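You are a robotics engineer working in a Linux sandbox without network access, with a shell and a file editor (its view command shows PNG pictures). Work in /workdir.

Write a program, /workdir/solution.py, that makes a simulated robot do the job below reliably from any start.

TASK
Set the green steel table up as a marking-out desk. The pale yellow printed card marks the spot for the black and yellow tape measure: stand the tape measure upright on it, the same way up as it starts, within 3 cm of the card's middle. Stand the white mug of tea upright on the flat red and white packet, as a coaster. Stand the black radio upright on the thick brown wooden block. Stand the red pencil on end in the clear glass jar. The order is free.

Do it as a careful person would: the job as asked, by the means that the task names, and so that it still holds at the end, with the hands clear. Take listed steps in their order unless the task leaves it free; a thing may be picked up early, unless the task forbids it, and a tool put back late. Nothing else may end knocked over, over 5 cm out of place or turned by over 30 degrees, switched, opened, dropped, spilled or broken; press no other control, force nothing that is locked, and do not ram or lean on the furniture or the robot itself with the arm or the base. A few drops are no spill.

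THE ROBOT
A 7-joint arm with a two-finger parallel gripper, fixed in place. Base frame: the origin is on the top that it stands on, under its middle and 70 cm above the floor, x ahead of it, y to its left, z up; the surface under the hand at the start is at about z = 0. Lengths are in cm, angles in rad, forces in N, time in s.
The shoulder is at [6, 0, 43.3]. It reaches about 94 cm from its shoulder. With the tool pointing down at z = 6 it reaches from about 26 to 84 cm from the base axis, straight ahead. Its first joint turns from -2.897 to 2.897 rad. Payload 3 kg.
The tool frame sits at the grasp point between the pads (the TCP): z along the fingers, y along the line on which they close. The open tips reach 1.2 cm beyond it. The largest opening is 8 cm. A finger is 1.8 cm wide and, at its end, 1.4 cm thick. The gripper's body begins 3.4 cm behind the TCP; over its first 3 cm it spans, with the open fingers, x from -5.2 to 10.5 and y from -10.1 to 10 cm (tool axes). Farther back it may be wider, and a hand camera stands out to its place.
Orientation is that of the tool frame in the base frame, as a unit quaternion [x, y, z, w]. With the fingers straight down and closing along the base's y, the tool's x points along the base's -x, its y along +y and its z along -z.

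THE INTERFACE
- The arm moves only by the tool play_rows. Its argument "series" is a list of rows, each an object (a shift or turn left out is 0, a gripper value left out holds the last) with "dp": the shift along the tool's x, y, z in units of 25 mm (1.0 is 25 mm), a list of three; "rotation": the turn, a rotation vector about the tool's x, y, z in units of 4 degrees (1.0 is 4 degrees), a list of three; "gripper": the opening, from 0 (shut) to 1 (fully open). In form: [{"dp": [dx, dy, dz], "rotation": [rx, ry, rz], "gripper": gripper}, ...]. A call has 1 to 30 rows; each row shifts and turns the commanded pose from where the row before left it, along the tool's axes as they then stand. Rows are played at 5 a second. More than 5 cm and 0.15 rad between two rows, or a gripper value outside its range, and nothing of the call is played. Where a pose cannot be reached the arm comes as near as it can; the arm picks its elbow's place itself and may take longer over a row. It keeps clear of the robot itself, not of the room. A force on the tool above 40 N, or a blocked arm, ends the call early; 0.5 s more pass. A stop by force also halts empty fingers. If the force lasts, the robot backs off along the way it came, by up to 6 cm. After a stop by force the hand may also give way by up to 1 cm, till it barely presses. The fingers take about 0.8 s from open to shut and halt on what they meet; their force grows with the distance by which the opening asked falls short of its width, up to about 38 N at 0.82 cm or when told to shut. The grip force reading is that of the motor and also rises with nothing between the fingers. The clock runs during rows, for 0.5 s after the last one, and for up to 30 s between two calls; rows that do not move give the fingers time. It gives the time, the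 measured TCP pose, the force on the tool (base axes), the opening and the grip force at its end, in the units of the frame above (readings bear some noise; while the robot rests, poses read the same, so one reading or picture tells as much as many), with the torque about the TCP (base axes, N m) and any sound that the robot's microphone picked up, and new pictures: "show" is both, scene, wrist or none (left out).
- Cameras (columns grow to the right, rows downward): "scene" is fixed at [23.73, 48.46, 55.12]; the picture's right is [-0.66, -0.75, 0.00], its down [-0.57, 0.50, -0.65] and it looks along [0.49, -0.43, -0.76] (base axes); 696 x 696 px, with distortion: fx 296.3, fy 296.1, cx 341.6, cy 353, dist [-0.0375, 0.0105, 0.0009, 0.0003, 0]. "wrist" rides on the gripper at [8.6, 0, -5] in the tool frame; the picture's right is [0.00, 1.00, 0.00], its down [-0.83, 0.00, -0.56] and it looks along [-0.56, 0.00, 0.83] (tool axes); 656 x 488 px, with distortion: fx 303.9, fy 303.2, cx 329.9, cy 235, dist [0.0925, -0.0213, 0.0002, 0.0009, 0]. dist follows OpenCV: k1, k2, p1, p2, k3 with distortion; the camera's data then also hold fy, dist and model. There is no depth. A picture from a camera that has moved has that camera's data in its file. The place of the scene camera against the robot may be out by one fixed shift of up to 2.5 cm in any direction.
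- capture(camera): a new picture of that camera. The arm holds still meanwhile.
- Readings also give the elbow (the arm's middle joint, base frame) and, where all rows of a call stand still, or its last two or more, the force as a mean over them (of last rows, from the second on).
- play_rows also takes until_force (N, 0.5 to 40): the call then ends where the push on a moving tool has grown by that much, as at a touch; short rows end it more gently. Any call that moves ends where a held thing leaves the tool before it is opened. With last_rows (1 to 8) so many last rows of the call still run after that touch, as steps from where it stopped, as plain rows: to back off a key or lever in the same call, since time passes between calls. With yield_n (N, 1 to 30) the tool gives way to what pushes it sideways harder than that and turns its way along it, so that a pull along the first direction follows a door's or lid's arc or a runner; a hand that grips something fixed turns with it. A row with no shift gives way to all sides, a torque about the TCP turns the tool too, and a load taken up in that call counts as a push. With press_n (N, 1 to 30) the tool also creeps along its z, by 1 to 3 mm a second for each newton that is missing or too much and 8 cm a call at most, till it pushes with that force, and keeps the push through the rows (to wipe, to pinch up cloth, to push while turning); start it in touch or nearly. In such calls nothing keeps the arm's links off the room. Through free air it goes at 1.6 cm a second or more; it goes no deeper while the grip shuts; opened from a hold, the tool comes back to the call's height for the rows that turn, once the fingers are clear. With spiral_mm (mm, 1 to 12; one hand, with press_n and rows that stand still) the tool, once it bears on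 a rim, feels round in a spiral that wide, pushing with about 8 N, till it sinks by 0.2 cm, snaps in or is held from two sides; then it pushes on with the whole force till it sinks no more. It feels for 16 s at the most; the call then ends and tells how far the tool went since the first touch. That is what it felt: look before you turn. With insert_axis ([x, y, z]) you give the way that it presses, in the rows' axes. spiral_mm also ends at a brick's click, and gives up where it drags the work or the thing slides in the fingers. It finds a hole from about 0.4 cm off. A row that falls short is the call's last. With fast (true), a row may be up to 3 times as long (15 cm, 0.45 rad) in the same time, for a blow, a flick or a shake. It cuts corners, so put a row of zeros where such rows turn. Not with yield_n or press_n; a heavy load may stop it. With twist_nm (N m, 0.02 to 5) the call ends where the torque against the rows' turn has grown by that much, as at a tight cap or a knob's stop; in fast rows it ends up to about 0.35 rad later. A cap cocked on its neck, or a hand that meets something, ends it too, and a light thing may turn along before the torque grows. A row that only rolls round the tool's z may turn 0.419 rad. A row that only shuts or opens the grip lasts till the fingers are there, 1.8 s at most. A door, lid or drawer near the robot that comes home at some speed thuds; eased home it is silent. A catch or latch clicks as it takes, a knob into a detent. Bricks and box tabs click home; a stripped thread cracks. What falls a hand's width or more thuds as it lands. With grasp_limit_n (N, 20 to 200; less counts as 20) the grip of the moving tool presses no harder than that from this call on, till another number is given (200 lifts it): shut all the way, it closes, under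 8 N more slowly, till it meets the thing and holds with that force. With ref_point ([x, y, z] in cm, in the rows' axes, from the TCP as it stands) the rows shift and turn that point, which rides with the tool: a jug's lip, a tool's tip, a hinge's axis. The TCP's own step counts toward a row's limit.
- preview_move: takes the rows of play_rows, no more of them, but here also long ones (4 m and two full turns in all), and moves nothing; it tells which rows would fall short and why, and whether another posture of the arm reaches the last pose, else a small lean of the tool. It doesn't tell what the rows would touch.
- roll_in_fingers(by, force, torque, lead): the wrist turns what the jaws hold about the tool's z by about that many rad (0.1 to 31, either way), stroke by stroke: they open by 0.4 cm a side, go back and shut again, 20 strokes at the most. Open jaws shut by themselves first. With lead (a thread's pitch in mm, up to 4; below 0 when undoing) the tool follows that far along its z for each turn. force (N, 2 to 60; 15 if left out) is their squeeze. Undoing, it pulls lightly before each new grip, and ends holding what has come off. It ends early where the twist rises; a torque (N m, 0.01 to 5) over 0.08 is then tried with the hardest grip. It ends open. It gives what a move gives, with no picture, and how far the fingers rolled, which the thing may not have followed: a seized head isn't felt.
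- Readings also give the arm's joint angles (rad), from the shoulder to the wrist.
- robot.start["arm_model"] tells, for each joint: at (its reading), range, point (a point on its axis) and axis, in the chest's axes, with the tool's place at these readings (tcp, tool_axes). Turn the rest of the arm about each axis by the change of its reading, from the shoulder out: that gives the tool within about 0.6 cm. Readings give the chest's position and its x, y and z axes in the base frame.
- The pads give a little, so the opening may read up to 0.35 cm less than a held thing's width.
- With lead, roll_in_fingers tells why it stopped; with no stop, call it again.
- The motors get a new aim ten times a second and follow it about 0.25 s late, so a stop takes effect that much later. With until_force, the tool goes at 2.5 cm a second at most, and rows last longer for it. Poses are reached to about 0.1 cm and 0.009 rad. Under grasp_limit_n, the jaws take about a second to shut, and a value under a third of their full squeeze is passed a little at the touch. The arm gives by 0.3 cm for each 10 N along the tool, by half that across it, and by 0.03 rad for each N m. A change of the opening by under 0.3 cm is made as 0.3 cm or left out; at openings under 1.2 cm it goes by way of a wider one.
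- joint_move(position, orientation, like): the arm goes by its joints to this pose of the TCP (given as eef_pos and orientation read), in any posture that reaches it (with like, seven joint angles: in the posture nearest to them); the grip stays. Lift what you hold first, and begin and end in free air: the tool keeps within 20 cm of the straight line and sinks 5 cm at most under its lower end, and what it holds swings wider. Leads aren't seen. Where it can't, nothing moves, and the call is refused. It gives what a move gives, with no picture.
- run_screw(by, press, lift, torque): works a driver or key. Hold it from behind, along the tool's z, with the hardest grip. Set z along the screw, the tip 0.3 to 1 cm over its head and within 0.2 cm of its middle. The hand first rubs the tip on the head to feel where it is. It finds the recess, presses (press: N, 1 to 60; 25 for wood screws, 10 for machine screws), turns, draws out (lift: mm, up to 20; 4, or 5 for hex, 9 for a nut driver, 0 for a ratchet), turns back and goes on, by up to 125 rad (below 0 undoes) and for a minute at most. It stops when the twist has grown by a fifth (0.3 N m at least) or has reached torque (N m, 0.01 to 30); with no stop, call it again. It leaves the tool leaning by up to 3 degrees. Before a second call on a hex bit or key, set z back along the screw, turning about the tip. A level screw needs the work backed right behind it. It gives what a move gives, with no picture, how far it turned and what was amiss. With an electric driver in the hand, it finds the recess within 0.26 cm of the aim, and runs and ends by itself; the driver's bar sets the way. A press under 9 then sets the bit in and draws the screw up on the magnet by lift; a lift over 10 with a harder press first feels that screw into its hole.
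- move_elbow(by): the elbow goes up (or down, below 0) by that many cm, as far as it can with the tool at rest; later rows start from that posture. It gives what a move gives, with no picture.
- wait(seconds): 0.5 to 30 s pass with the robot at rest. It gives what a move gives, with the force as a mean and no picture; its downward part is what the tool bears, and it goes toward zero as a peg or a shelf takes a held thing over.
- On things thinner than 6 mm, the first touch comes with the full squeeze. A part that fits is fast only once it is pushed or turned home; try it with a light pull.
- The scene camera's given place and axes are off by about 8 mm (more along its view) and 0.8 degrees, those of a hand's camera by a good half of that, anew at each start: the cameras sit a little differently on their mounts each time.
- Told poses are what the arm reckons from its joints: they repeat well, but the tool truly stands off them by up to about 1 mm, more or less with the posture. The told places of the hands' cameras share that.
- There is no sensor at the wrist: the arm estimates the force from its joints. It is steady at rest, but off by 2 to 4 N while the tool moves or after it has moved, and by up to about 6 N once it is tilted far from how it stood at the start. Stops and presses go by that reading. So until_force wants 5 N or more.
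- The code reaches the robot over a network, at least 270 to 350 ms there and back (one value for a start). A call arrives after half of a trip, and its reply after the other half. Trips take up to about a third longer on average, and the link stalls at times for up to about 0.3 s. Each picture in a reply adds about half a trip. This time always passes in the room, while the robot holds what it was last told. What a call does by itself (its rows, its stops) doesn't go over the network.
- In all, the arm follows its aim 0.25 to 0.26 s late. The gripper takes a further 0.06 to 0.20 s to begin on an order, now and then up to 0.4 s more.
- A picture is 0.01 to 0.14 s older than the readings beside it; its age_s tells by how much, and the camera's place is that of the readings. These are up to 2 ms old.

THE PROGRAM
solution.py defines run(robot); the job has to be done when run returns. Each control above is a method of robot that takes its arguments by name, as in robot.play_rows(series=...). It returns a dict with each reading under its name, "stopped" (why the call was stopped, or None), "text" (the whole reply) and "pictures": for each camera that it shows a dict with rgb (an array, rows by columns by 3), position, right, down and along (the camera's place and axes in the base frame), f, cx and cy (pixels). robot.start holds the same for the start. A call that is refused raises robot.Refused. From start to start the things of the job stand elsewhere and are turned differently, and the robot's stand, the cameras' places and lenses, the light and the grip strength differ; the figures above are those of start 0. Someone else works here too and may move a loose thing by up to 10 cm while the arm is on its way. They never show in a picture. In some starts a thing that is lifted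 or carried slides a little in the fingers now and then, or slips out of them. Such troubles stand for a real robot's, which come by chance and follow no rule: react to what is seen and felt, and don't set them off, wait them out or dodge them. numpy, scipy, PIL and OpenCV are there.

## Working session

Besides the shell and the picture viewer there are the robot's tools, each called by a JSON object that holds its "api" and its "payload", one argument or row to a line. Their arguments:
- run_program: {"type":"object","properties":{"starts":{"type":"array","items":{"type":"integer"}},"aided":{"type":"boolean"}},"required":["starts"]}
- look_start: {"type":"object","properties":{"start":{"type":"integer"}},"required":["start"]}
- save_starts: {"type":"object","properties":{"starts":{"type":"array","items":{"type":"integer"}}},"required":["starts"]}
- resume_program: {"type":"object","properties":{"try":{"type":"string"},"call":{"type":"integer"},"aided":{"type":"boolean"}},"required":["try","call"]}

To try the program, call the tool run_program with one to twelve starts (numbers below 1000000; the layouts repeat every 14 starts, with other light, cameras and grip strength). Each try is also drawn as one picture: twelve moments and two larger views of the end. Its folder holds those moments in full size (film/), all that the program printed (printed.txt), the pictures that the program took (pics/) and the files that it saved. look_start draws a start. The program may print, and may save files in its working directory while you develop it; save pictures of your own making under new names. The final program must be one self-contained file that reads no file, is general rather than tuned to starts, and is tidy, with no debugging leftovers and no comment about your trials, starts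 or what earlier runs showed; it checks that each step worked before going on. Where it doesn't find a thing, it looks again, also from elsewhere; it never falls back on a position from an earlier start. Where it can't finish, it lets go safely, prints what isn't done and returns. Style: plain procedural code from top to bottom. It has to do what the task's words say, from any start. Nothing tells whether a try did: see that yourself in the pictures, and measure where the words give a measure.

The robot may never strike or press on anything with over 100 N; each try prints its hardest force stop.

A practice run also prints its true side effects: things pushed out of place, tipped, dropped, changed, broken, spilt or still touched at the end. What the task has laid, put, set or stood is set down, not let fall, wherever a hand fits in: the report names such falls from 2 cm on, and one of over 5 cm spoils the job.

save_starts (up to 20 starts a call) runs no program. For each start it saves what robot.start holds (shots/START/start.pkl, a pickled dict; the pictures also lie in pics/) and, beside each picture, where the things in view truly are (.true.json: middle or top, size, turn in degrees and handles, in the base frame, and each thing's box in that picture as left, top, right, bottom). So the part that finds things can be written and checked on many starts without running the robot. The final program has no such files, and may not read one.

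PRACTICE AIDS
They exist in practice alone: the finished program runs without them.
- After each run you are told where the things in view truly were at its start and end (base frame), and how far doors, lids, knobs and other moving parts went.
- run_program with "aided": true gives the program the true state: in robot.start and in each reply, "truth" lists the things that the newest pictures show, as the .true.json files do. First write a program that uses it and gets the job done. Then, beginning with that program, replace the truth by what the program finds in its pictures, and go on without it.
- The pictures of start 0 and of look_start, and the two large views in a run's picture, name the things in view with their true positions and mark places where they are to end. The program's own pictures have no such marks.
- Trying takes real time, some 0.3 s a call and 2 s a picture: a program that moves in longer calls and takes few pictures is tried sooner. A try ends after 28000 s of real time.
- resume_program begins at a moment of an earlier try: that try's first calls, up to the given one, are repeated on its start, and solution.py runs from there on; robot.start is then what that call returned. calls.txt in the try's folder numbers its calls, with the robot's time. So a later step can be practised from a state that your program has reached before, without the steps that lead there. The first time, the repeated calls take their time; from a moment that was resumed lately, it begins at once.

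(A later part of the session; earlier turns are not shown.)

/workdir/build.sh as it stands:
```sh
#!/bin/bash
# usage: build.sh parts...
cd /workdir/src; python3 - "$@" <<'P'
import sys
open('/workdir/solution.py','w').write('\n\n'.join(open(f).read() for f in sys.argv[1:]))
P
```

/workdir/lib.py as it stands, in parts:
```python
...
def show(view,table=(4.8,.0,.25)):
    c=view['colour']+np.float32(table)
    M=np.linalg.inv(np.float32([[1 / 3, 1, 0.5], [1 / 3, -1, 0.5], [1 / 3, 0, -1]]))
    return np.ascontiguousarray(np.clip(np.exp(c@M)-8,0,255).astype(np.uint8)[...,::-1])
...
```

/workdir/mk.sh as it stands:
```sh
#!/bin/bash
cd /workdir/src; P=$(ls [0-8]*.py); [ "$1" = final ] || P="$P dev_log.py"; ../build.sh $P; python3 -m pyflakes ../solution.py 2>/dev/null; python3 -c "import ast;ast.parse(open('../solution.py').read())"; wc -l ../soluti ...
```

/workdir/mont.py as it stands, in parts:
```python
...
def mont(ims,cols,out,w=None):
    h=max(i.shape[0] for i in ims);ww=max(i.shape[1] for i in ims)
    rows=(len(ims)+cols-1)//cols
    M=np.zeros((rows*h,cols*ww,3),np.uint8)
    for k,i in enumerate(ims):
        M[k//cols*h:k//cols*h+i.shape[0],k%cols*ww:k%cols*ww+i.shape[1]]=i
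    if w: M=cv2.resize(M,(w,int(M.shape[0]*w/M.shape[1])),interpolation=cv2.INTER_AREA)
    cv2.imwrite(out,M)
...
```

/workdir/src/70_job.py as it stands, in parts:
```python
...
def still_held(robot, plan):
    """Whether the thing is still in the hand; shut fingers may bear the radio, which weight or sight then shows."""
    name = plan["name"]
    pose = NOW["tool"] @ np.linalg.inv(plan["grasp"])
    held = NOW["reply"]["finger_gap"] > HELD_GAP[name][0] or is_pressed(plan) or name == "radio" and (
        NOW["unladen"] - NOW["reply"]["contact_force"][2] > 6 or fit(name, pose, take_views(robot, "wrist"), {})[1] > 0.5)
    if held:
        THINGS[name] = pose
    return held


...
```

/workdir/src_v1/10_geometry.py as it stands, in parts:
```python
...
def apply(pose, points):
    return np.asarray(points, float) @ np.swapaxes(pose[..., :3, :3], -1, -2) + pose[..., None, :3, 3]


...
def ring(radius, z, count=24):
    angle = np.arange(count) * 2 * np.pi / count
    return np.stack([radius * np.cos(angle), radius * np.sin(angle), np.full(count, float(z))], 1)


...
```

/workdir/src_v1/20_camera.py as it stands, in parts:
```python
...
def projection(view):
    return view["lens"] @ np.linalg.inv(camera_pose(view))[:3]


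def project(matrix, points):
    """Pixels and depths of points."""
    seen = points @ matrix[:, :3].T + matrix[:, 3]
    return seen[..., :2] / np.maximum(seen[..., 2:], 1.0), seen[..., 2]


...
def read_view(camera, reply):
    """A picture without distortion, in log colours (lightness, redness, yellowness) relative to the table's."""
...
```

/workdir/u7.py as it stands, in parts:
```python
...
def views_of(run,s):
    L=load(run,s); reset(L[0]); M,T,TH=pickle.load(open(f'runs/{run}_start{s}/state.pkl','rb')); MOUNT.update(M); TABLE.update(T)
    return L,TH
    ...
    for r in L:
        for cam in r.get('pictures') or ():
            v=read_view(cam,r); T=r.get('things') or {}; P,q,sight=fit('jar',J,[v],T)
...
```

{"api": "run_program", "payload": {
  "starts": [12]
}}

```text
start 12: the program ran to its end; ended at 226 s after 89 calls; force stops 0; side effects: none; picture: runs/010_start12/film.png
truly, at the start (base frame, cm): tape measure middle [21.9, -62.7, 3.3], turned 0.0 degrees; job card middle [25.3, -38.1, 0.0], turned 64.0 degrees; mug middle [44.3, -63.2, 4.8], turned -38.0 degrees; disc packet middle [44.6, -45.4, 1.3], turned 41.0 degrees; radio middle [29.0, 9.3, 9.6], turned -178.0 degrees; timber offcut middle [67.0, 12.7, 3.0], turned -38.0 degrees; carpenter pencil middle [46.2, -15.7, 0.4], turned 177.0 degrees; brush jar top [67.1, -27.8, 0.4], turned 115.0 degrees; brush jar middle [67.1, -27.8, 4.5], turned 115.0 degrees
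truly, at the end (base frame, cm): tape measure middle [21.9, -62.7, 3.3], turned 0.0 degrees; job card middle [25.3, -38.1, 0.0], turned 64.0 degrees; mug middle [44.3, -63.2, 4.8], turned -38.0 degrees; disc packet middle [44.6, -45.4, 1.3], turned 41.0 degrees; radio middle [29.0, 9.3, 9.6], turned -178.0 degrees; timber offcut middle [67.0, 12.7, 3.0], turned -38.0 degrees; carpenter pencil middle [54.2, -8.3, 0.4], turned -180.0 degrees; brush jar top [67.1, -27.8, 0.4], turned 115.0 degrees; brush jar middle [67.1, -27.8, 4.5], turned 115.0 degrees
```

```bash
cd /workdir && awk '/PLAN/{c++} c>=1' runs/010_start12/dev.txt | sed 's/ q \[[^]]*\]//; s/play_ //' | cut -c1-150 | grep -v " joint\| 1 both\| 1 wrist" | awk '/PLAN|from|LOCATE|PICK|CARRY|stopped/ {print; next} /gap 0.0/ && ($7+0)<3 {print} /track/ {t=$0} ' | head -70
```

```text
PLAN pencil->None c1.3 g[-5.1  0.   1.8] ax[-0. -0. -1.] lift0 place(59.2 -16.0 1.8 y-103)
   #14 13  t32 [51.23, -15.95, 10.76] F [-1.0, 1.5, -0.1] gap 0.0
   #16 7  t37 [51.26, -16.01, 6.77] F [0.2, -1.1, 3.1] gap 0.0
   #18 7  t42 [51.26, -16.0, 2.64] F [-0.4, -2.8, 2.3] gap 0.0
   #20 12  t47 [51.27, -15.98, 2.02] F [-2.2, -1.5, 7.3] gap 0.0
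PICK pencil True
from (46.1 -15.7 0.0 y177) goal (54.1 -15.7 0.0 y177)
   #21 18  t51 [59.28, -16.04, 1.84] F [-2.1, -0.7, 0.4] gap 0.0
CARRY pencil->None True dz 0.04
  LOCATE pencil True (49.2 -15.8 0.0 y177)
PLAN pencil->None c1.3 g[ 5.2 -0.   2.1] ax[ 0.51 -0.19 -0.84] lift0 place(52.0 -15.5 2.1 y157)
   #30 13  t73 [46.38, -16.53, 10.92] F [-0.4, 0.2, 0.6] gap 0.0
   #32 7  t77 [45.15, -15.93, 6.91] F [-1.9, -0.5, -0.9] gap 0.0
   #34 7  t82 [44.08, -15.47, 2.87] F [-1.7, -0.7, 1.1] gap 0.0
   #36 12  t87 [44.05, -15.47, 2.3] F [-3.7, 1.0, 9.3] gap 0.0
PICK pencil True
from (49.2 -15.8 0.0 y177) goal (57.2 -15.8 0.0 y177)
   #37 17  t91 [51.98, -15.55, 2.28] F [-6.3, 0.0, 6.1] gap 0.0
CARRY pencil->None True dz 0.18
PLAN pencil->None c2.7 g[ 5.5 -0.1  2. ] ax[ 0.35 -0.13 -0.93] lift0 place(43.1 -15.6 2.0 y-21)
   #46 13  t116 [52.72, -16.24, 11.0] F [-0.6, 1.1, 0.3] gap 0.0
   #48 7  t121 [51.85, -16.02, 7.01] F [-2.4, -1.2, 1.1] gap 0.0
   #50 7  t126 [51.1, -15.7, 2.82] F [-2.3, -0.6, -1.5] gap 0.0
  LOCATE pencil True (56.7 -15.9 0.0 y-1)
PICK pencil False
   #52 19  t133 [55.46, -17.3, 39.99] F [-1.2, 0.6, -1.8] gap 0.0
PLAN pencil->None c2.7 g[-5.5  0.1  2. ] ax[-0.35  0.13 -0.93] lift0 place(43.2 -15.7 2.0 y-21)
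   #55 13  t138 [52.85, -16.29, 10.93] F [-1.5, -0.5, 0.9] gap 0.0
PICK pencil False
   #57 16  t145 [55.68, -17.41, 39.97] F [-3.0, 0.1, -1.2] gap 0.0
PLAN pencil->None c2.7 g[ 5.5 -0.1  2. ] ax[ 0.35 -0.13 -0.93] lift0 place(43.1 -15.7 2.0 y-21)
   #60 13  t150 [52.73, -16.27, 10.96] F [-1.9, 0.9, 1.8] gap 0.0
   #62 7  t154 [51.9, -15.97, 6.97] F [-1.5, -0.5, 0.3] gap 0.0
   #64 7  t159 [51.24, -15.67, 2.85] F [-2.5, 1.4, 1.7] gap 0.0
   #66 12  t164 [51.21, -15.68, 2.2] F [-4.9, 2.4, 8.9] gap 0.0
PICK pencil True
from (56.7 -15.9 0.0 y179) goal (48.6 -15.9 0.0 y179)
   #67 18  t168 [43.17, -15.63, 2.11] F [-0.2, 0.8, -1.0] gap 0.0
CARRY pencil->None True dz 0.06
  LOCATE pencil True (54.1 -15.7 0.0 y-178)
PLAN pencil->None c3.9 g[5.  0.1 2.1] ax[ 0.53 -0.45 -0.72] lift0 place(49.1 -8.0 2.1 y142)
   #76 14  t192 [51.85, -18.16, 10.66] F [-2.2, 0.8, 1.4] gap 0.0
   #78 7  t197 [50.38, -16.86, 6.75] F [-1.9, -0.6, 1.6] gap 0.0
   #80 7  t202 [49.1, -15.96, 2.89] F [-2.5, -0.1, 1.4] gap 0.0
   #82 12  t206 [49.13, -15.95, 2.25] F [-4.9, 0.5, 8.4] gap 0.0
PICK pencil True
from (54.1 -15.6 0.0 y-178) goal (54.1 -7.7 0.0 y-178)
   #83 18  t211 [49.21, -8.19, 2.26] F [-2.8, -2.6, 6.0] gap 0.0
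CARRY pencil->None True dz 0.17
```

```bash
cd /workdir && ./mk.sh && cp -r src src_v2
```

```text
1514 ../solution.py
```

{"api": "run_program", "payload": {
  "starts": [104,105,107,108,109,111]
}}

```text
start 104: the program ran to its end; ended at 324 s after 119 calls; force stops 0; side effects: none; picture: runs/011_start104/film.png
truly, at the start (base frame, cm): tape measure middle [76.3, -8.0, 3.3], turned 45.0 degrees; job card middle [72.9, 15.9, 0.0], turned 43.0 degrees; mug middle [90.6, 11.7, 4.8], turned 172.0 degrees; disc packet middle [81.4, 31.9, 1.3], turned 45.0 degrees; radio middle [30.1, 32.9, 9.6], turned -41.0 degrees; timber offcut middle [42.7, 55.9, 3.0], turned -19.0 degrees; carpenter pencil middle [63.1, 25.7, 0.4], turned 168.0 degrees; brush jar top [61.3, 39.2, 0.4], turned -66.0 degrees; radio volume knob middle [30.7, 25.6, 5.6], turned to 0.0 degrees (shut 0.0, open 270.0); radio tuning knob middle [34.2, 22.5, 5.6], turned to 0.0 degrees (shut 0.0, open 270.0)
truly, at the end (base frame, cm): tape measure middle [73.0, 15.9, 3.4], turned 58.0 degrees; job card middle [72.9, 15.9, 0.0], turned 43.0 degrees; mug middle [79.9, 32.3, 7.2], turned -177.0 degrees; disc packet middle [81.4, 31.9, 1.2], turned 45.0 degrees; radio middle [43.1, 56.5, 15.6], turned -20.0 degrees; timber offcut middle [42.7, 55.9, 3.0], turned -19.0 degrees; carpenter pencil middle [61.4, 39.1, 5.3], turned 128.0 degrees; brush jar top [61.2, 39.3, 0.4], turned -66.0 degrees; radio tuning knob middle [50.6, 48.2, 11.6], turned to 0.0 degrees (shut 0.0, open 270.0); radio volume knob middle [46.2, 49.8, 11.6], turned to 0.0 degrees (shut 0.0, open 270.0); brush jar middle [61.2, 39.3, 4.5], turned -66.0 degrees
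truly, parts that move: radio volume knob turns from 0 (shut) to 270 (open) degrees: 0 at the start, 0 to 0 on the way, 0 at the end; radio tuning knob turns from 0 (shut) to 270 (open) degrees: 0 at the start, 0 to 0 on the way, 0 at the end

start 105: the program ran to its end; ended at 333 s after 122 calls; force stops 0; side effects: none; picture: runs/011_start105/film.png
truly, at the start (base frame, cm): tape measure middle [15.0, -26.5, 3.3], turned -45.0 degrees; job card middle [61.1, -15.1, 0.0], turned 168.0 degrees; mug middle [33.6, -37.8, 4.8], turned 117.0 degrees; disc packet middle [45.1, -24.2, 1.3], turned 77.0 degrees; radio middle [60.0, 32.4, 9.6], turned 129.0 degrees; timber offcut middle [88.2, 7.7, 3.0], turned -45.0 degrees; carpenter pencil middle [53.6, 15.7, 0.4], turned -101.0 degrees; brush jar top [62.6, 9.4, 0.4], turned -108.0 degrees; brush jar middle [62.6, 9.4, 4.5], turned -108.0 degrees
truly, at the end (base frame, cm): tape measure middle [60.5, -14.8, 3.4], turned -26.0 degrees; job card middle [61.1, -15.1, 0.0], turned 168.0 degrees; mug middle [43.5, -23.1, 7.2], turned 136.0 degrees; disc packet middle [45.1, -24.2, 1.2], turned 77.0 degrees; radio middle [88.4, 6.1, 15.6], turned 130.0 degrees; timber offcut middle [88.2, 7.7, 3.0], turned -45.0 degrees; carpenter pencil middle [62.6, 9.1, 5.9], turned 81.0 degrees; brush jar top [62.7, 9.4, 0.4], turned -108.0 degrees; brush jar middle [62.7, 9.4, 4.5], turned -108.0 degrees

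start 107: the program ran to its end; ended at 724 s after 220 calls; force stops 0; side effects: none; picture: runs/011_start107/film.png
truly, at the start (base frame, cm): tape measure middle [47.5, -58.7, 3.3], turned 0.0 degrees; job card middle [48.0, -51.8, 0.0], turned 0.0 degrees; mug middle [62.2, -63.9, 4.8], turned -144.0 degrees; disc packet middle [73.2, -48.3, 1.3], turned -47.0 degrees; radio middle [40.6, 1.4, 9.6], turned -79.0 degrees; timber offcut middle [69.5, -15.7, 3.0], turned -74.0 degrees; carpenter pencil middle [46.5, -42.2, 0.4], turned 173.0 degrees; brush jar top [51.6, -25.2, 0.4], turned 55.0 degrees; brush jar middle [51.6, -25.2, 4.5], turned 55.0 degrees; radio tuning knob middle [37.5, -9.3, 5.6], turned to 0.0 degrees (shut 0.0, open 270.0); radio volume knob middle [36.6, -4.7, 5.6], turned to 0.0 degrees (shut 0.0, open 270.0)
truly, at the end (base frame, cm): tape measure middle [48.1, -51.8, 3.4], turned 0.0 degrees; job card middle [48.0, -51.8, 0.0], turned 0.0 degrees; mug middle [72.7, -49.4, 7.2], turned -126.0 degrees; disc packet middle [73.2, -48.3, 1.2], turned -47.0 degrees; radio middle [70.0, -15.6, 15.6], turned -75.0 degrees; timber offcut middle [69.5, -15.7, 3.0], turned -74.0 degrees; carpenter pencil middle [52.9, -24.4, 5.7], turned 31.0 degrees; brush jar top [51.6, -25.2, 0.4], turned 55.0 degrees; radio volume knob middle [66.4, -21.9, 11.6], turned to 0.0 degrees (shut 0.0, open 270.0); radio tuning knob middle [67.6, -26.4, 11.6], turned to 0.0 degrees (shut 0.0, open 270.0); brush jar middle [51.6, -25.2, 4.5], turned 55.0 degrees
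truly, parts that move: radio tuning knob turns from 0 (shut) to 270 (open) degrees: 0 at the start, 0 to 0 on the way, 0 at the end; radio volume knob turns from 0 (shut) to 270 (open) degrees: 0 at the start, 0 to 0 on the way, 0 at the end

start 108: the program ran to its end; ended at 291 s after 112 calls; force stops 0; side effects: none; picture: runs/011_start108/film.png
truly, at the start (base frame, cm): tape measure middle [48.1, -31.5, 3.3], turned 0.0 degrees; job card middle [52.7, -60.4, 0.0], turned -66.0 degrees; mug middle [70.7, -49.1, 4.8], turned -144.0 degrees; disc packet middle [70.4, -31.1, 1.3], turned -129.0 degrees; radio middle [43.5, 0.2, 9.6], turned -15.0 degrees; timber offcut middle [77.5, 0.0, 3.0], turned 0.0 degrees; carpenter pencil middle [51.7, -21.5, 0.4], turned 73.0 degrees; brush jar top [66.7, -14.3, 0.4], turned -28.0 degrees; radio volume knob middle [47.2, -6.1, 5.6], turned to 0.0 degrees (shut 0.0, open 270.0); radio tuning knob middle [51.8, -7.3, 5.6], turned to 0.0 degrees (shut 0.0, open 270.0); brush jar middle [66.7, -14.3, 4.5], turned -28.0 degrees
truly, at the end (base frame, cm): tape measure middle [52.7, -60.3, 3.4], turned -21.0 degrees; job card middle [52.7, -60.4, 0.0], turned -66.0 degrees; mug middle [69.1, -32.2, 7.2], turned -131.0 degrees; disc packet middle [70.4, -31.1, 1.2], turned -129.0 degrees; radio middle [77.7, 0.5, 15.6], turned -1.0 degrees; timber offcut middle [77.5, 0.0, 3.0], turned 0.0 degrees; carpenter pencil middle [66.8, -14.3, 5.9], turned 10.0 degrees; brush jar top [66.7, -14.3, 0.4], turned -28.0 degrees; radio volume knob middle [82.7, -4.8, 11.6], turned to 0.0 degrees (shut 0.0, open 270.0); brush jar middle [66.7, -14.3, 4.5], turned -28.0 degrees; radio tuning knob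 middle [87.4, -4.9, 11.6], turned to 0.0 degrees (shut 0.0, open 270.0)
truly, parts that move: radio volume knob turns from 0 (shut) to 270 (open) degrees: 0 at the start, 0 to 0 on the way, 0 at the end; radio tuning knob turns from 0 (shut) to 270 (open) degrees: 0 at the start, 0 to 0 on the way, 0 at the end

start 109: the program ran to its end; ended at 325 s after 111 calls; force stops 0; side effects: none; picture: runs/011_start109/film.png
truly, at the start (base frame, cm): tape measure middle [42.3, -42.5, 3.3], turned 0.0 degrees; job card middle [45.0, -37.0, 0.0], turned 0.0 degrees; mug middle [65.7, -54.1, 4.8], turned 86.0 degrees; disc packet middle [62.6, -26.3, 1.3], turned 117.0 degrees; radio middle [35.4, 4.0, 9.6], turned 157.0 degrees; timber offcut middle [63.7, 12.7, 3.0], turned 81.0 degrees; carpenter pencil middle [50.6, -19.0, 0.4], turned -59.0 degrees; brush jar top [39.0, -23.0, 0.4], turned -125.0 degrees; brush jar middle [39.0, -23.0, 4.5], turned -125.0 degrees
truly, at the end (base frame, cm): tape measure middle [45.0, -37.1, 3.4], turned 0.0 degrees; job card middle [45.0, -37.0, 0.0], turned 0.0 degrees; mug middle [62.2, -24.5, 7.2], turned 99.0 degrees; disc packet middle [62.6, -26.3, 1.2], turned 117.0 degrees; radio middle [64.3, 12.1, 15.6], turned -100.0 degrees; timber offcut middle [63.7, 12.7, 3.0], turned 81.0 degrees; carpenter pencil middle [39.1, -22.9, 5.9], turned -166.0 degrees; brush jar top [39.0, -23.0, 0.4], turned -125.0 degrees; radio volume knob middle [58.3, 7.9, 11.6], turned to 0.0 degrees (shut 0.0, open 270.0); radio tuning knob middle [57.5, 3.3, 11.6], turned to 0.0 degrees (shut 0.0, open 270.0)
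truly, parts that move: radio volume knob turns from 0 (shut) to 270 (open) degrees: 0 at the start, 0 to 0 on the way, 0 at the end; radio tuning knob turns from 0 (shut) to 270 (open) degrees: 0 at the start, 0 to 0 on the way, 0 at the end

start 111: the program ran to its end; ended at 366 s after 115 calls; force stops 0; side effects: none; picture: runs/011_start111/film.png
truly, at the start (base frame, cm): tape measure middle [41.8, -64.8, 3.3], turned 0.0 degrees; job card middle [43.3, -54.8, 0.0], turned -62.0 degrees; mug middle [62.9, -62.5, 4.8], turned 155.0 degrees; disc packet middle [64.0, -43.1, 1.3], turned 23.0 degrees; radio middle [35.3, -6.3, 9.6], turned -4.0 degrees; timber offcut middle [71.7, 4.8, 3.0], turned 170.0 degrees; carpenter pencil middle [69.4, -29.8, 0.4], turned 34.0 degrees; brush jar top [47.4, -20.6, 0.4], turned 114.0 degrees; radio tuning knob middle [44.8, -12.1, 5.6], turned to 0.0 degrees (shut 0.0, open 270.0); radio volume knob middle [40.1, -11.8, 5.6], turned to 0.0 degrees (shut 0.0, open 270.0); brush jar middle [47.4, -20.6, 4.5], turned 114.0 degrees
truly, at the end (base frame, cm): tape measure middle [43.4, -54.8, 3.4], turned -2.0 degrees; job card middle [43.3, -54.8, 0.0], turned -62.0 degrees; mug middle [62.2, -43.4, 7.2], turned 170.0 degrees; disc packet middle [64.0, -43.1, 1.2], turned 23.0 degrees; radio middle [70.8, 6.0, 15.6], turned -12.0 degrees; timber offcut middle [71.7, 4.8, 3.0], turned 170.0 degrees; carpenter pencil middle [47.4, -20.7, 5.9], turned -154.0 degrees; brush jar top [47.4, -20.6, 0.4], turned 114.0 degrees; brush jar middle [47.4, -20.6, 4.5], turned 114.0 degrees
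truly, parts that move: radio tuning knob turns from 0 (shut) to 270 (open) degrees: 0 at the start, 0 to 0 on the way, 0 at the end; radio volume knob turns from 0 (shut) to 270 (open) degrees: 0 at the start, 0 to 0 on the way, 0 at the end
```

```bash
cd /workdir; python3 rep.py 011 | cut -c1-3000
```

```text
104 : pencil->jar c6.2 dz0.22 OK | mug->packet c7.5 dz0.64 OK | radio->block c0.7 dz-0.23 OK | tape->card c0.4 dz-0.02 OK |
105 : radio->block c3.3 dz-0.05 OK | pencil->jar c5.6 {LOCATE pencil False} dz0.10 OK | mug->packet c1.6 dz0.14 OK | tape->card c1.1 NOCARRY dz1.67 ANEW card len3 NOCARRY dz2.11 ANEW card len0 dz1.65 OK |
107 : pencil->jar c3.5 {track jar UNSURE q0.47 s0.91 (51.6 -25.1 0.0 y0)} NOCARRY dz10.56 ANEW None len20 dz-0.00 FAIL | pencil->jar c3.5 {track jar UNSURE q0.47 s0.91 (51.6 -25.1 0.0 y0)} NOCARRY dz10.65 ANEW None len20 dz0.02 FAIL | pencil->jar c3.5 {track jar UNSURE q0.50 s0.92 (51.6 -25.1 0.0 y0)} NOCARRY dz10.63 ANEW None len20 dz0.01 FAIL | pencil->jar c3.5 {track jar UNSURE q0.46 s0.94 (51.6 -25.1 0.0 y0)} NOCARRY dz10.59 ANEW None len20 dz-0.04 FAIL | pencil->jar c3.1 {track jar UNSURE q0.52 s0.92 (51.6 -25.1 0.0 y0)} dz-0.11 OK | mug->packet c4.3 dz1.96 OK | radio->block c1.9 dz-0.26 OK | tape->card c0.3 dz0.02 OK |
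108 : radio->block c1.2 dz-0.31 OK | pencil->jar c5.2 dz-0.07 OK | mug->packet c2.3 SLID 0.5 dz0.42 OK | tape->card c0.5 dz-0.01 OK |
109 : pencil->jar c5.3 dz-0.18 OK | mug->packet c2.8 dz0.15 OK | radio->block c3.7 dz-0.00 OK | tape->card c0.3 dz-0.06 OK |
111 : pencil->jar c3.9 nopick FAIL | pencil->jar c6.0 dz-0.05 OK | mug->packet c5.9 SLID 0.4 SLID 0.4 dz0.43 OK | radio->block c2.9 dz0.04 OK | tape->card c0.4 dz0.02 OK |
```

View /workdir/runs/011_start107/film.png

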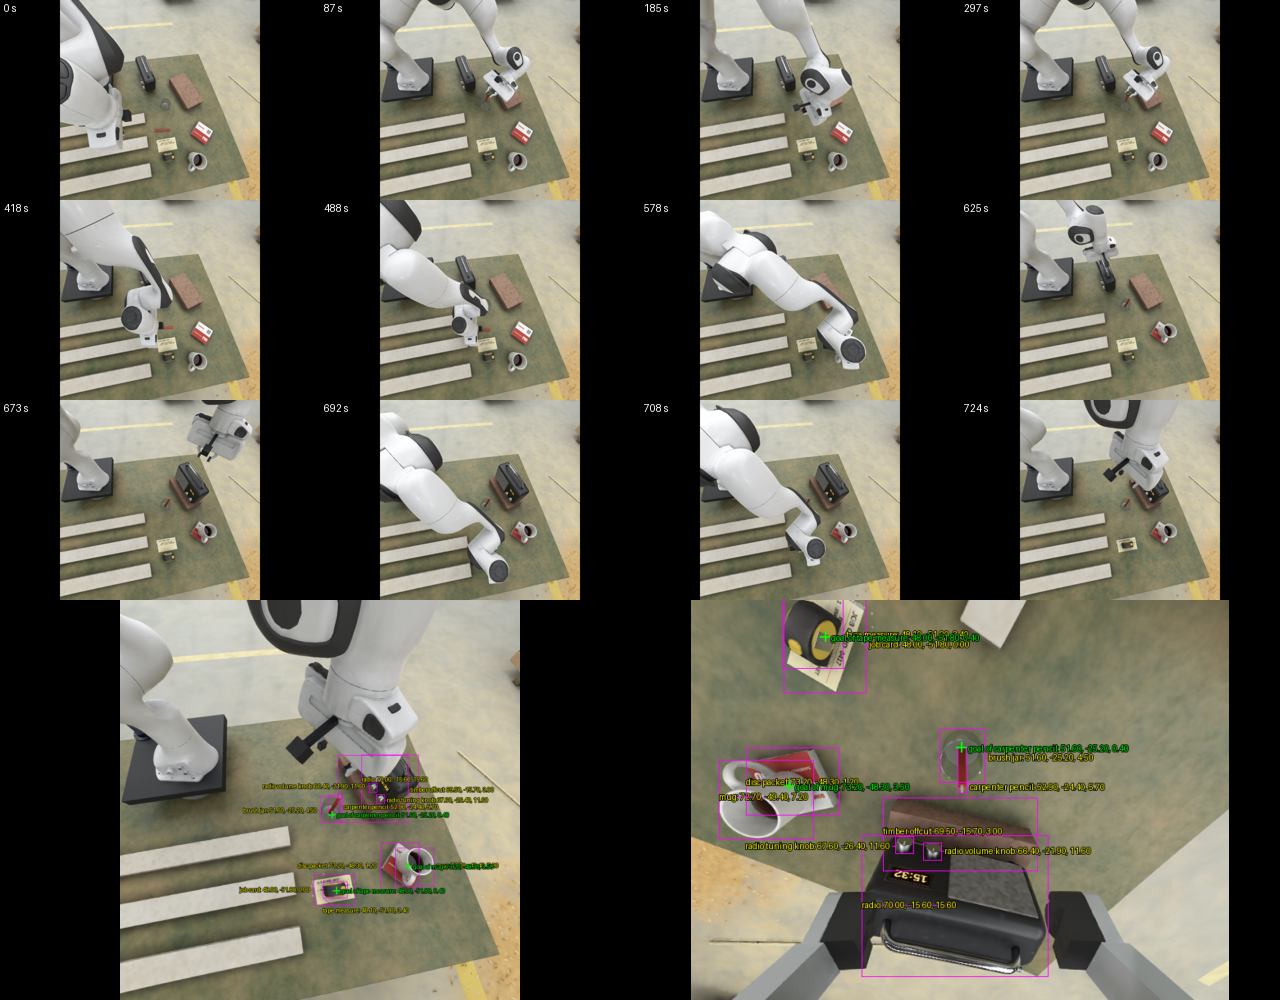

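```bash
cd /workdir && awk '/PLAN tape/{c++} c>=1' runs/011_start105/dev.txt | sed 's/ q \[[^]]*\]//; s/play_ //' | cut -c1-170 | grep -v " joint\| 1 both\| 1 wrist" | head -50; awk '/PLAN mug/{c++} /PLAN radio/{c=0} c>=1' runs/011_start107/dev.txt | sed 's/ q \[[^]]*\]//; s/play_ //' | cut -c1-170 | grep -v " joint" | tail -22
```

```text
PLAN tape->card c1.1 g[-0.4  0.   4.4] ax[ 0.34  0.   -0.94] lift2 place(61.5 -15.3 4.5 y-12)
   #91 14  t261 [16.31, -28.09, 13.34] F [0.6, -0.4, -0.4] gap 6.24
  track tape sure q0.96 s1.00 (14.9 -26.5 0.0 y136)
   #93 8  t265 [15.77, -27.34, 8.6] F [-0.4, -0.5, -0.4] gap 6.24
  track tape sure q0.91 s0.81 (15.0 -26.6 0.0 y135)
   #95 7  t270 [15.39, -26.9, 4.46] F [-1.6, -0.2, -0.2] gap 6.24
  track tape sure q0.83 s0.58 (14.9 -26.7 0.0 y139)
   #97 3  t274 [15.39, -26.89, 4.47] F [-1.6, -0.1, -0.3] gap 3.19
PICK tape True
   #98 4  t275 [15.36, -26.87, 5.98] F [-3.1, 0.0, -4.8] gap 3.19
   #99 28  t282 [38.84, -47.95, 5.96] F [-1.9, -2.3, -4.7] gap 3.19
   #100 28  t288 [57.71, -27.48, 6.13] F [-2.6, -4.4, 1.7] gap 3.2
   #101 2  t290 [57.61, -27.6, 6.59] F [-1.7, -0.9, -4.9] gap 3.2
  track card sure q1.24 s0.67 (61.0 -15.0 0.0 y168)
   #103 10  t294 [61.47, -15.28, 6.73] F [-2.1, -3.1, -4.1] gap 3.19
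  track card sure q0.71 s1.05 (61.0 -15.1 0.0 y168)
   #105 2  t297 [61.46, -15.29, 6.73] F [-2.2, -3.2, -4.5] gap 3.19
   #106 23  t299 [61.44, -15.21, 6.18] F [-2.6, -1.0, -4.1] gap 3.19 stopped in row 7: the force on the tool changed by as much as was asked
  LOCATE card True (63.6 -15.6 0.0 y168)
  track card sure q0.68 s1.00 (63.6 -15.6 0.0 y168)
CARRY tape->card False dz 1.67
ANEW card len3
   #108 2  t302 [61.4, -15.21, 6.64] F [-2.4, -2.1, -5.4] gap 3.19
  track card sure q0.76 s1.00 (61.2 -15.1 0.0 y168)
CARRY tape->card False dz 2.11
ANEW card len0
  track card sure q0.68 s1.02 (61.0 -15.1 0.0 y168)
   #111 7  t309 [61.58, -15.34, 6.63] F [-1.8, -0.8, -2.4] gap 3.19
  track card sure q0.66 s0.97 (61.0 -15.1 0.0 y168)
   #113 2  t312 [61.4, -15.3, 6.65] F [-0.7, -1.2, -2.4] gap 3.19
   #114 23  t314 [61.43, -15.3, 6.16] F [-1.2, 0.1, -2.9] gap 3.19 stopped in row 6: the force on the tool changed by as much as was asked
  track card sure q0.68 s0.94 (61.0 -15.1 0.0 y168)
CARRY tape->card True dz 1.65
   #116 3  t317 [61.44, -15.3, 6.17] F [-1.4, 0.0, -0.5] gap 6.19
   #117 7  t320 [62.1, -15.57, 10.24] F [-0.3, -1.5, -1.5] gap 6.19
   #118 16  t324 [64.75, -16.93, 39.97] F [-0.6, -0.6, -2.9] gap 6.19
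  track tape sure q0.90 s1.69 (60.4 -15.0 0.1 y146)
JOB tape try 1 in_place True cpu 84
  LOCATE pencil True (63.3 9.5 5.9 y-45)
  track jar sure q0.71 s1.52 (62.5 9.2 0.0 y0)
   #156 4  t574 [64.09, -59.01, 9.33] F [-1.4, 1.5, -3.6] gap 0.6
   #157 5  t575 [67.32, -54.73, 9.66] F [-0.6, -1.6, 2.5] gap 0.54
   #158 6  t578 [67.37, -54.7, 12.45] F [-1.0, -0.7, -2.9] gap 0.54
   #159 1 both t578 [67.36, -54.66, 12.5] F [-0.9, 0.0, -3.8] gap 0.54
  track packet sure q0.93 s0.89 (73.3 -48.2 0.0 y43)
   #160 9  t582 [72.9, -45.57, 12.56] F [-1.8, -0.5, 0.1] gap 0.51
   #161 1 both t583 [72.89, -45.56, 12.55] F [-1.4, -0.2, 1.1] gap 0.51
  track packet sure q0.89 s0.50 (73.3 -48.3 0.0 y43)
   #162 2  t584 [73.33, -44.57, 12.48] F [-0.1, -1.2, -1.8] gap 0.51
   #163 1 both t586 [73.33, -44.6, 12.49] F [0.0, -0.9, -1.9] gap 0.51
  track packet sure q0.96 s0.44 (73.3 -48.3 0.0 y44)
   #164 2  t587 [73.24, -44.56, 12.51] F [-0.3, -1.2, 0.2] gap 0.51
   #165 23  t589 [73.28, -44.53, 12.39] F [0.0, -0.6, 0.7] gap 0.54 stopped in row 5: the force on the tool changed by as much as was asked
   #166 1 both t590 [73.28, -44.53, 12.39] F [-0.1, -0.8, 0.4] gap 0.54
  track packet sure q0.96 s0.45 (73.3 -48.3 0.0 y43)
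CARRY mug->packet True dz 1.96
   #167 3  t592 [73.28, -44.53, 12.38] F [-0.3, -1.0, 1.6] gap 3.24
   #168 7  t595 [72.57, -44.55, 16.48] F [-0.2, -0.3, 1.0] gap 3.24
   #169 15  t599 [60.31, -37.43, 39.94] F [-0.7, -0.5, 2.5] gap 3.24
   #171 1 both t602 [58.21, -40.38, 39.94] F [0.1, -0.4, 0.9] gap 3.24
  track mug sure q0.78 s1.00 (73.8 -47.9 2.5 y-127)
JOB mug try 1 in_place True cpu 270
```

```bash
cd /workdir && cat > u21.py <<'E'
from u7 import *
o=[]
for run,s in (('011',107),('011',104),('011',111),('008',3)):
    L,TH=views_of(run,s); first=None; k=0
    for r in L:
        if r.get('pictures') and .25<r['finger_gap']<.9 and k<2:
            v=read_view('wrist',r); im=show(v); P=r['things']['mug']; k+=1
            for rr,z,c in ((3.8,9.5,(255,0,255)),(3.65,0,(0,255,255))):
                px,d=project(projection(v),apply(P,ring(rr,z,72))); 
                for p in px[d>1]: cv2.circle(im,(int(p[0]),int(p[1])),2,c,-1)
            cv2.putText(im,'%d #%d'%(s,r['n']),(5,25),0,.9,(0,255,0),2); o.append(cv2.resize(im,None,fx=.6,fy=.6))
mont(o,4,'v/a.png')
E
python3 u21.py; grep "PLAN mug" runs/011_start1{07,04,11}/dev.txt
```

```text
runs/011_start107/dev.txt:PLAN mug->packet c4.3 g[-2.6 -2.7  7.9] ax[-0.24  0.24 -0.94] lift5 place(73.4 -44.6 10.4 y179)
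runs/011_start104/dev.txt:PLAN mug->packet c7.5 g[ 2.8 -2.5  8.3] ax[-0.35 -0.35 -0.87] lift5 place(79.0 34.6 10.8 y-135)
runs/011_start111/dev.txt:PLAN mug->packet c5.9 g[2.8 2.5 8.3] ax[-0.35  0.35 -0.87] lift5 place(61.1 -45.4 10.8 y-52)
```

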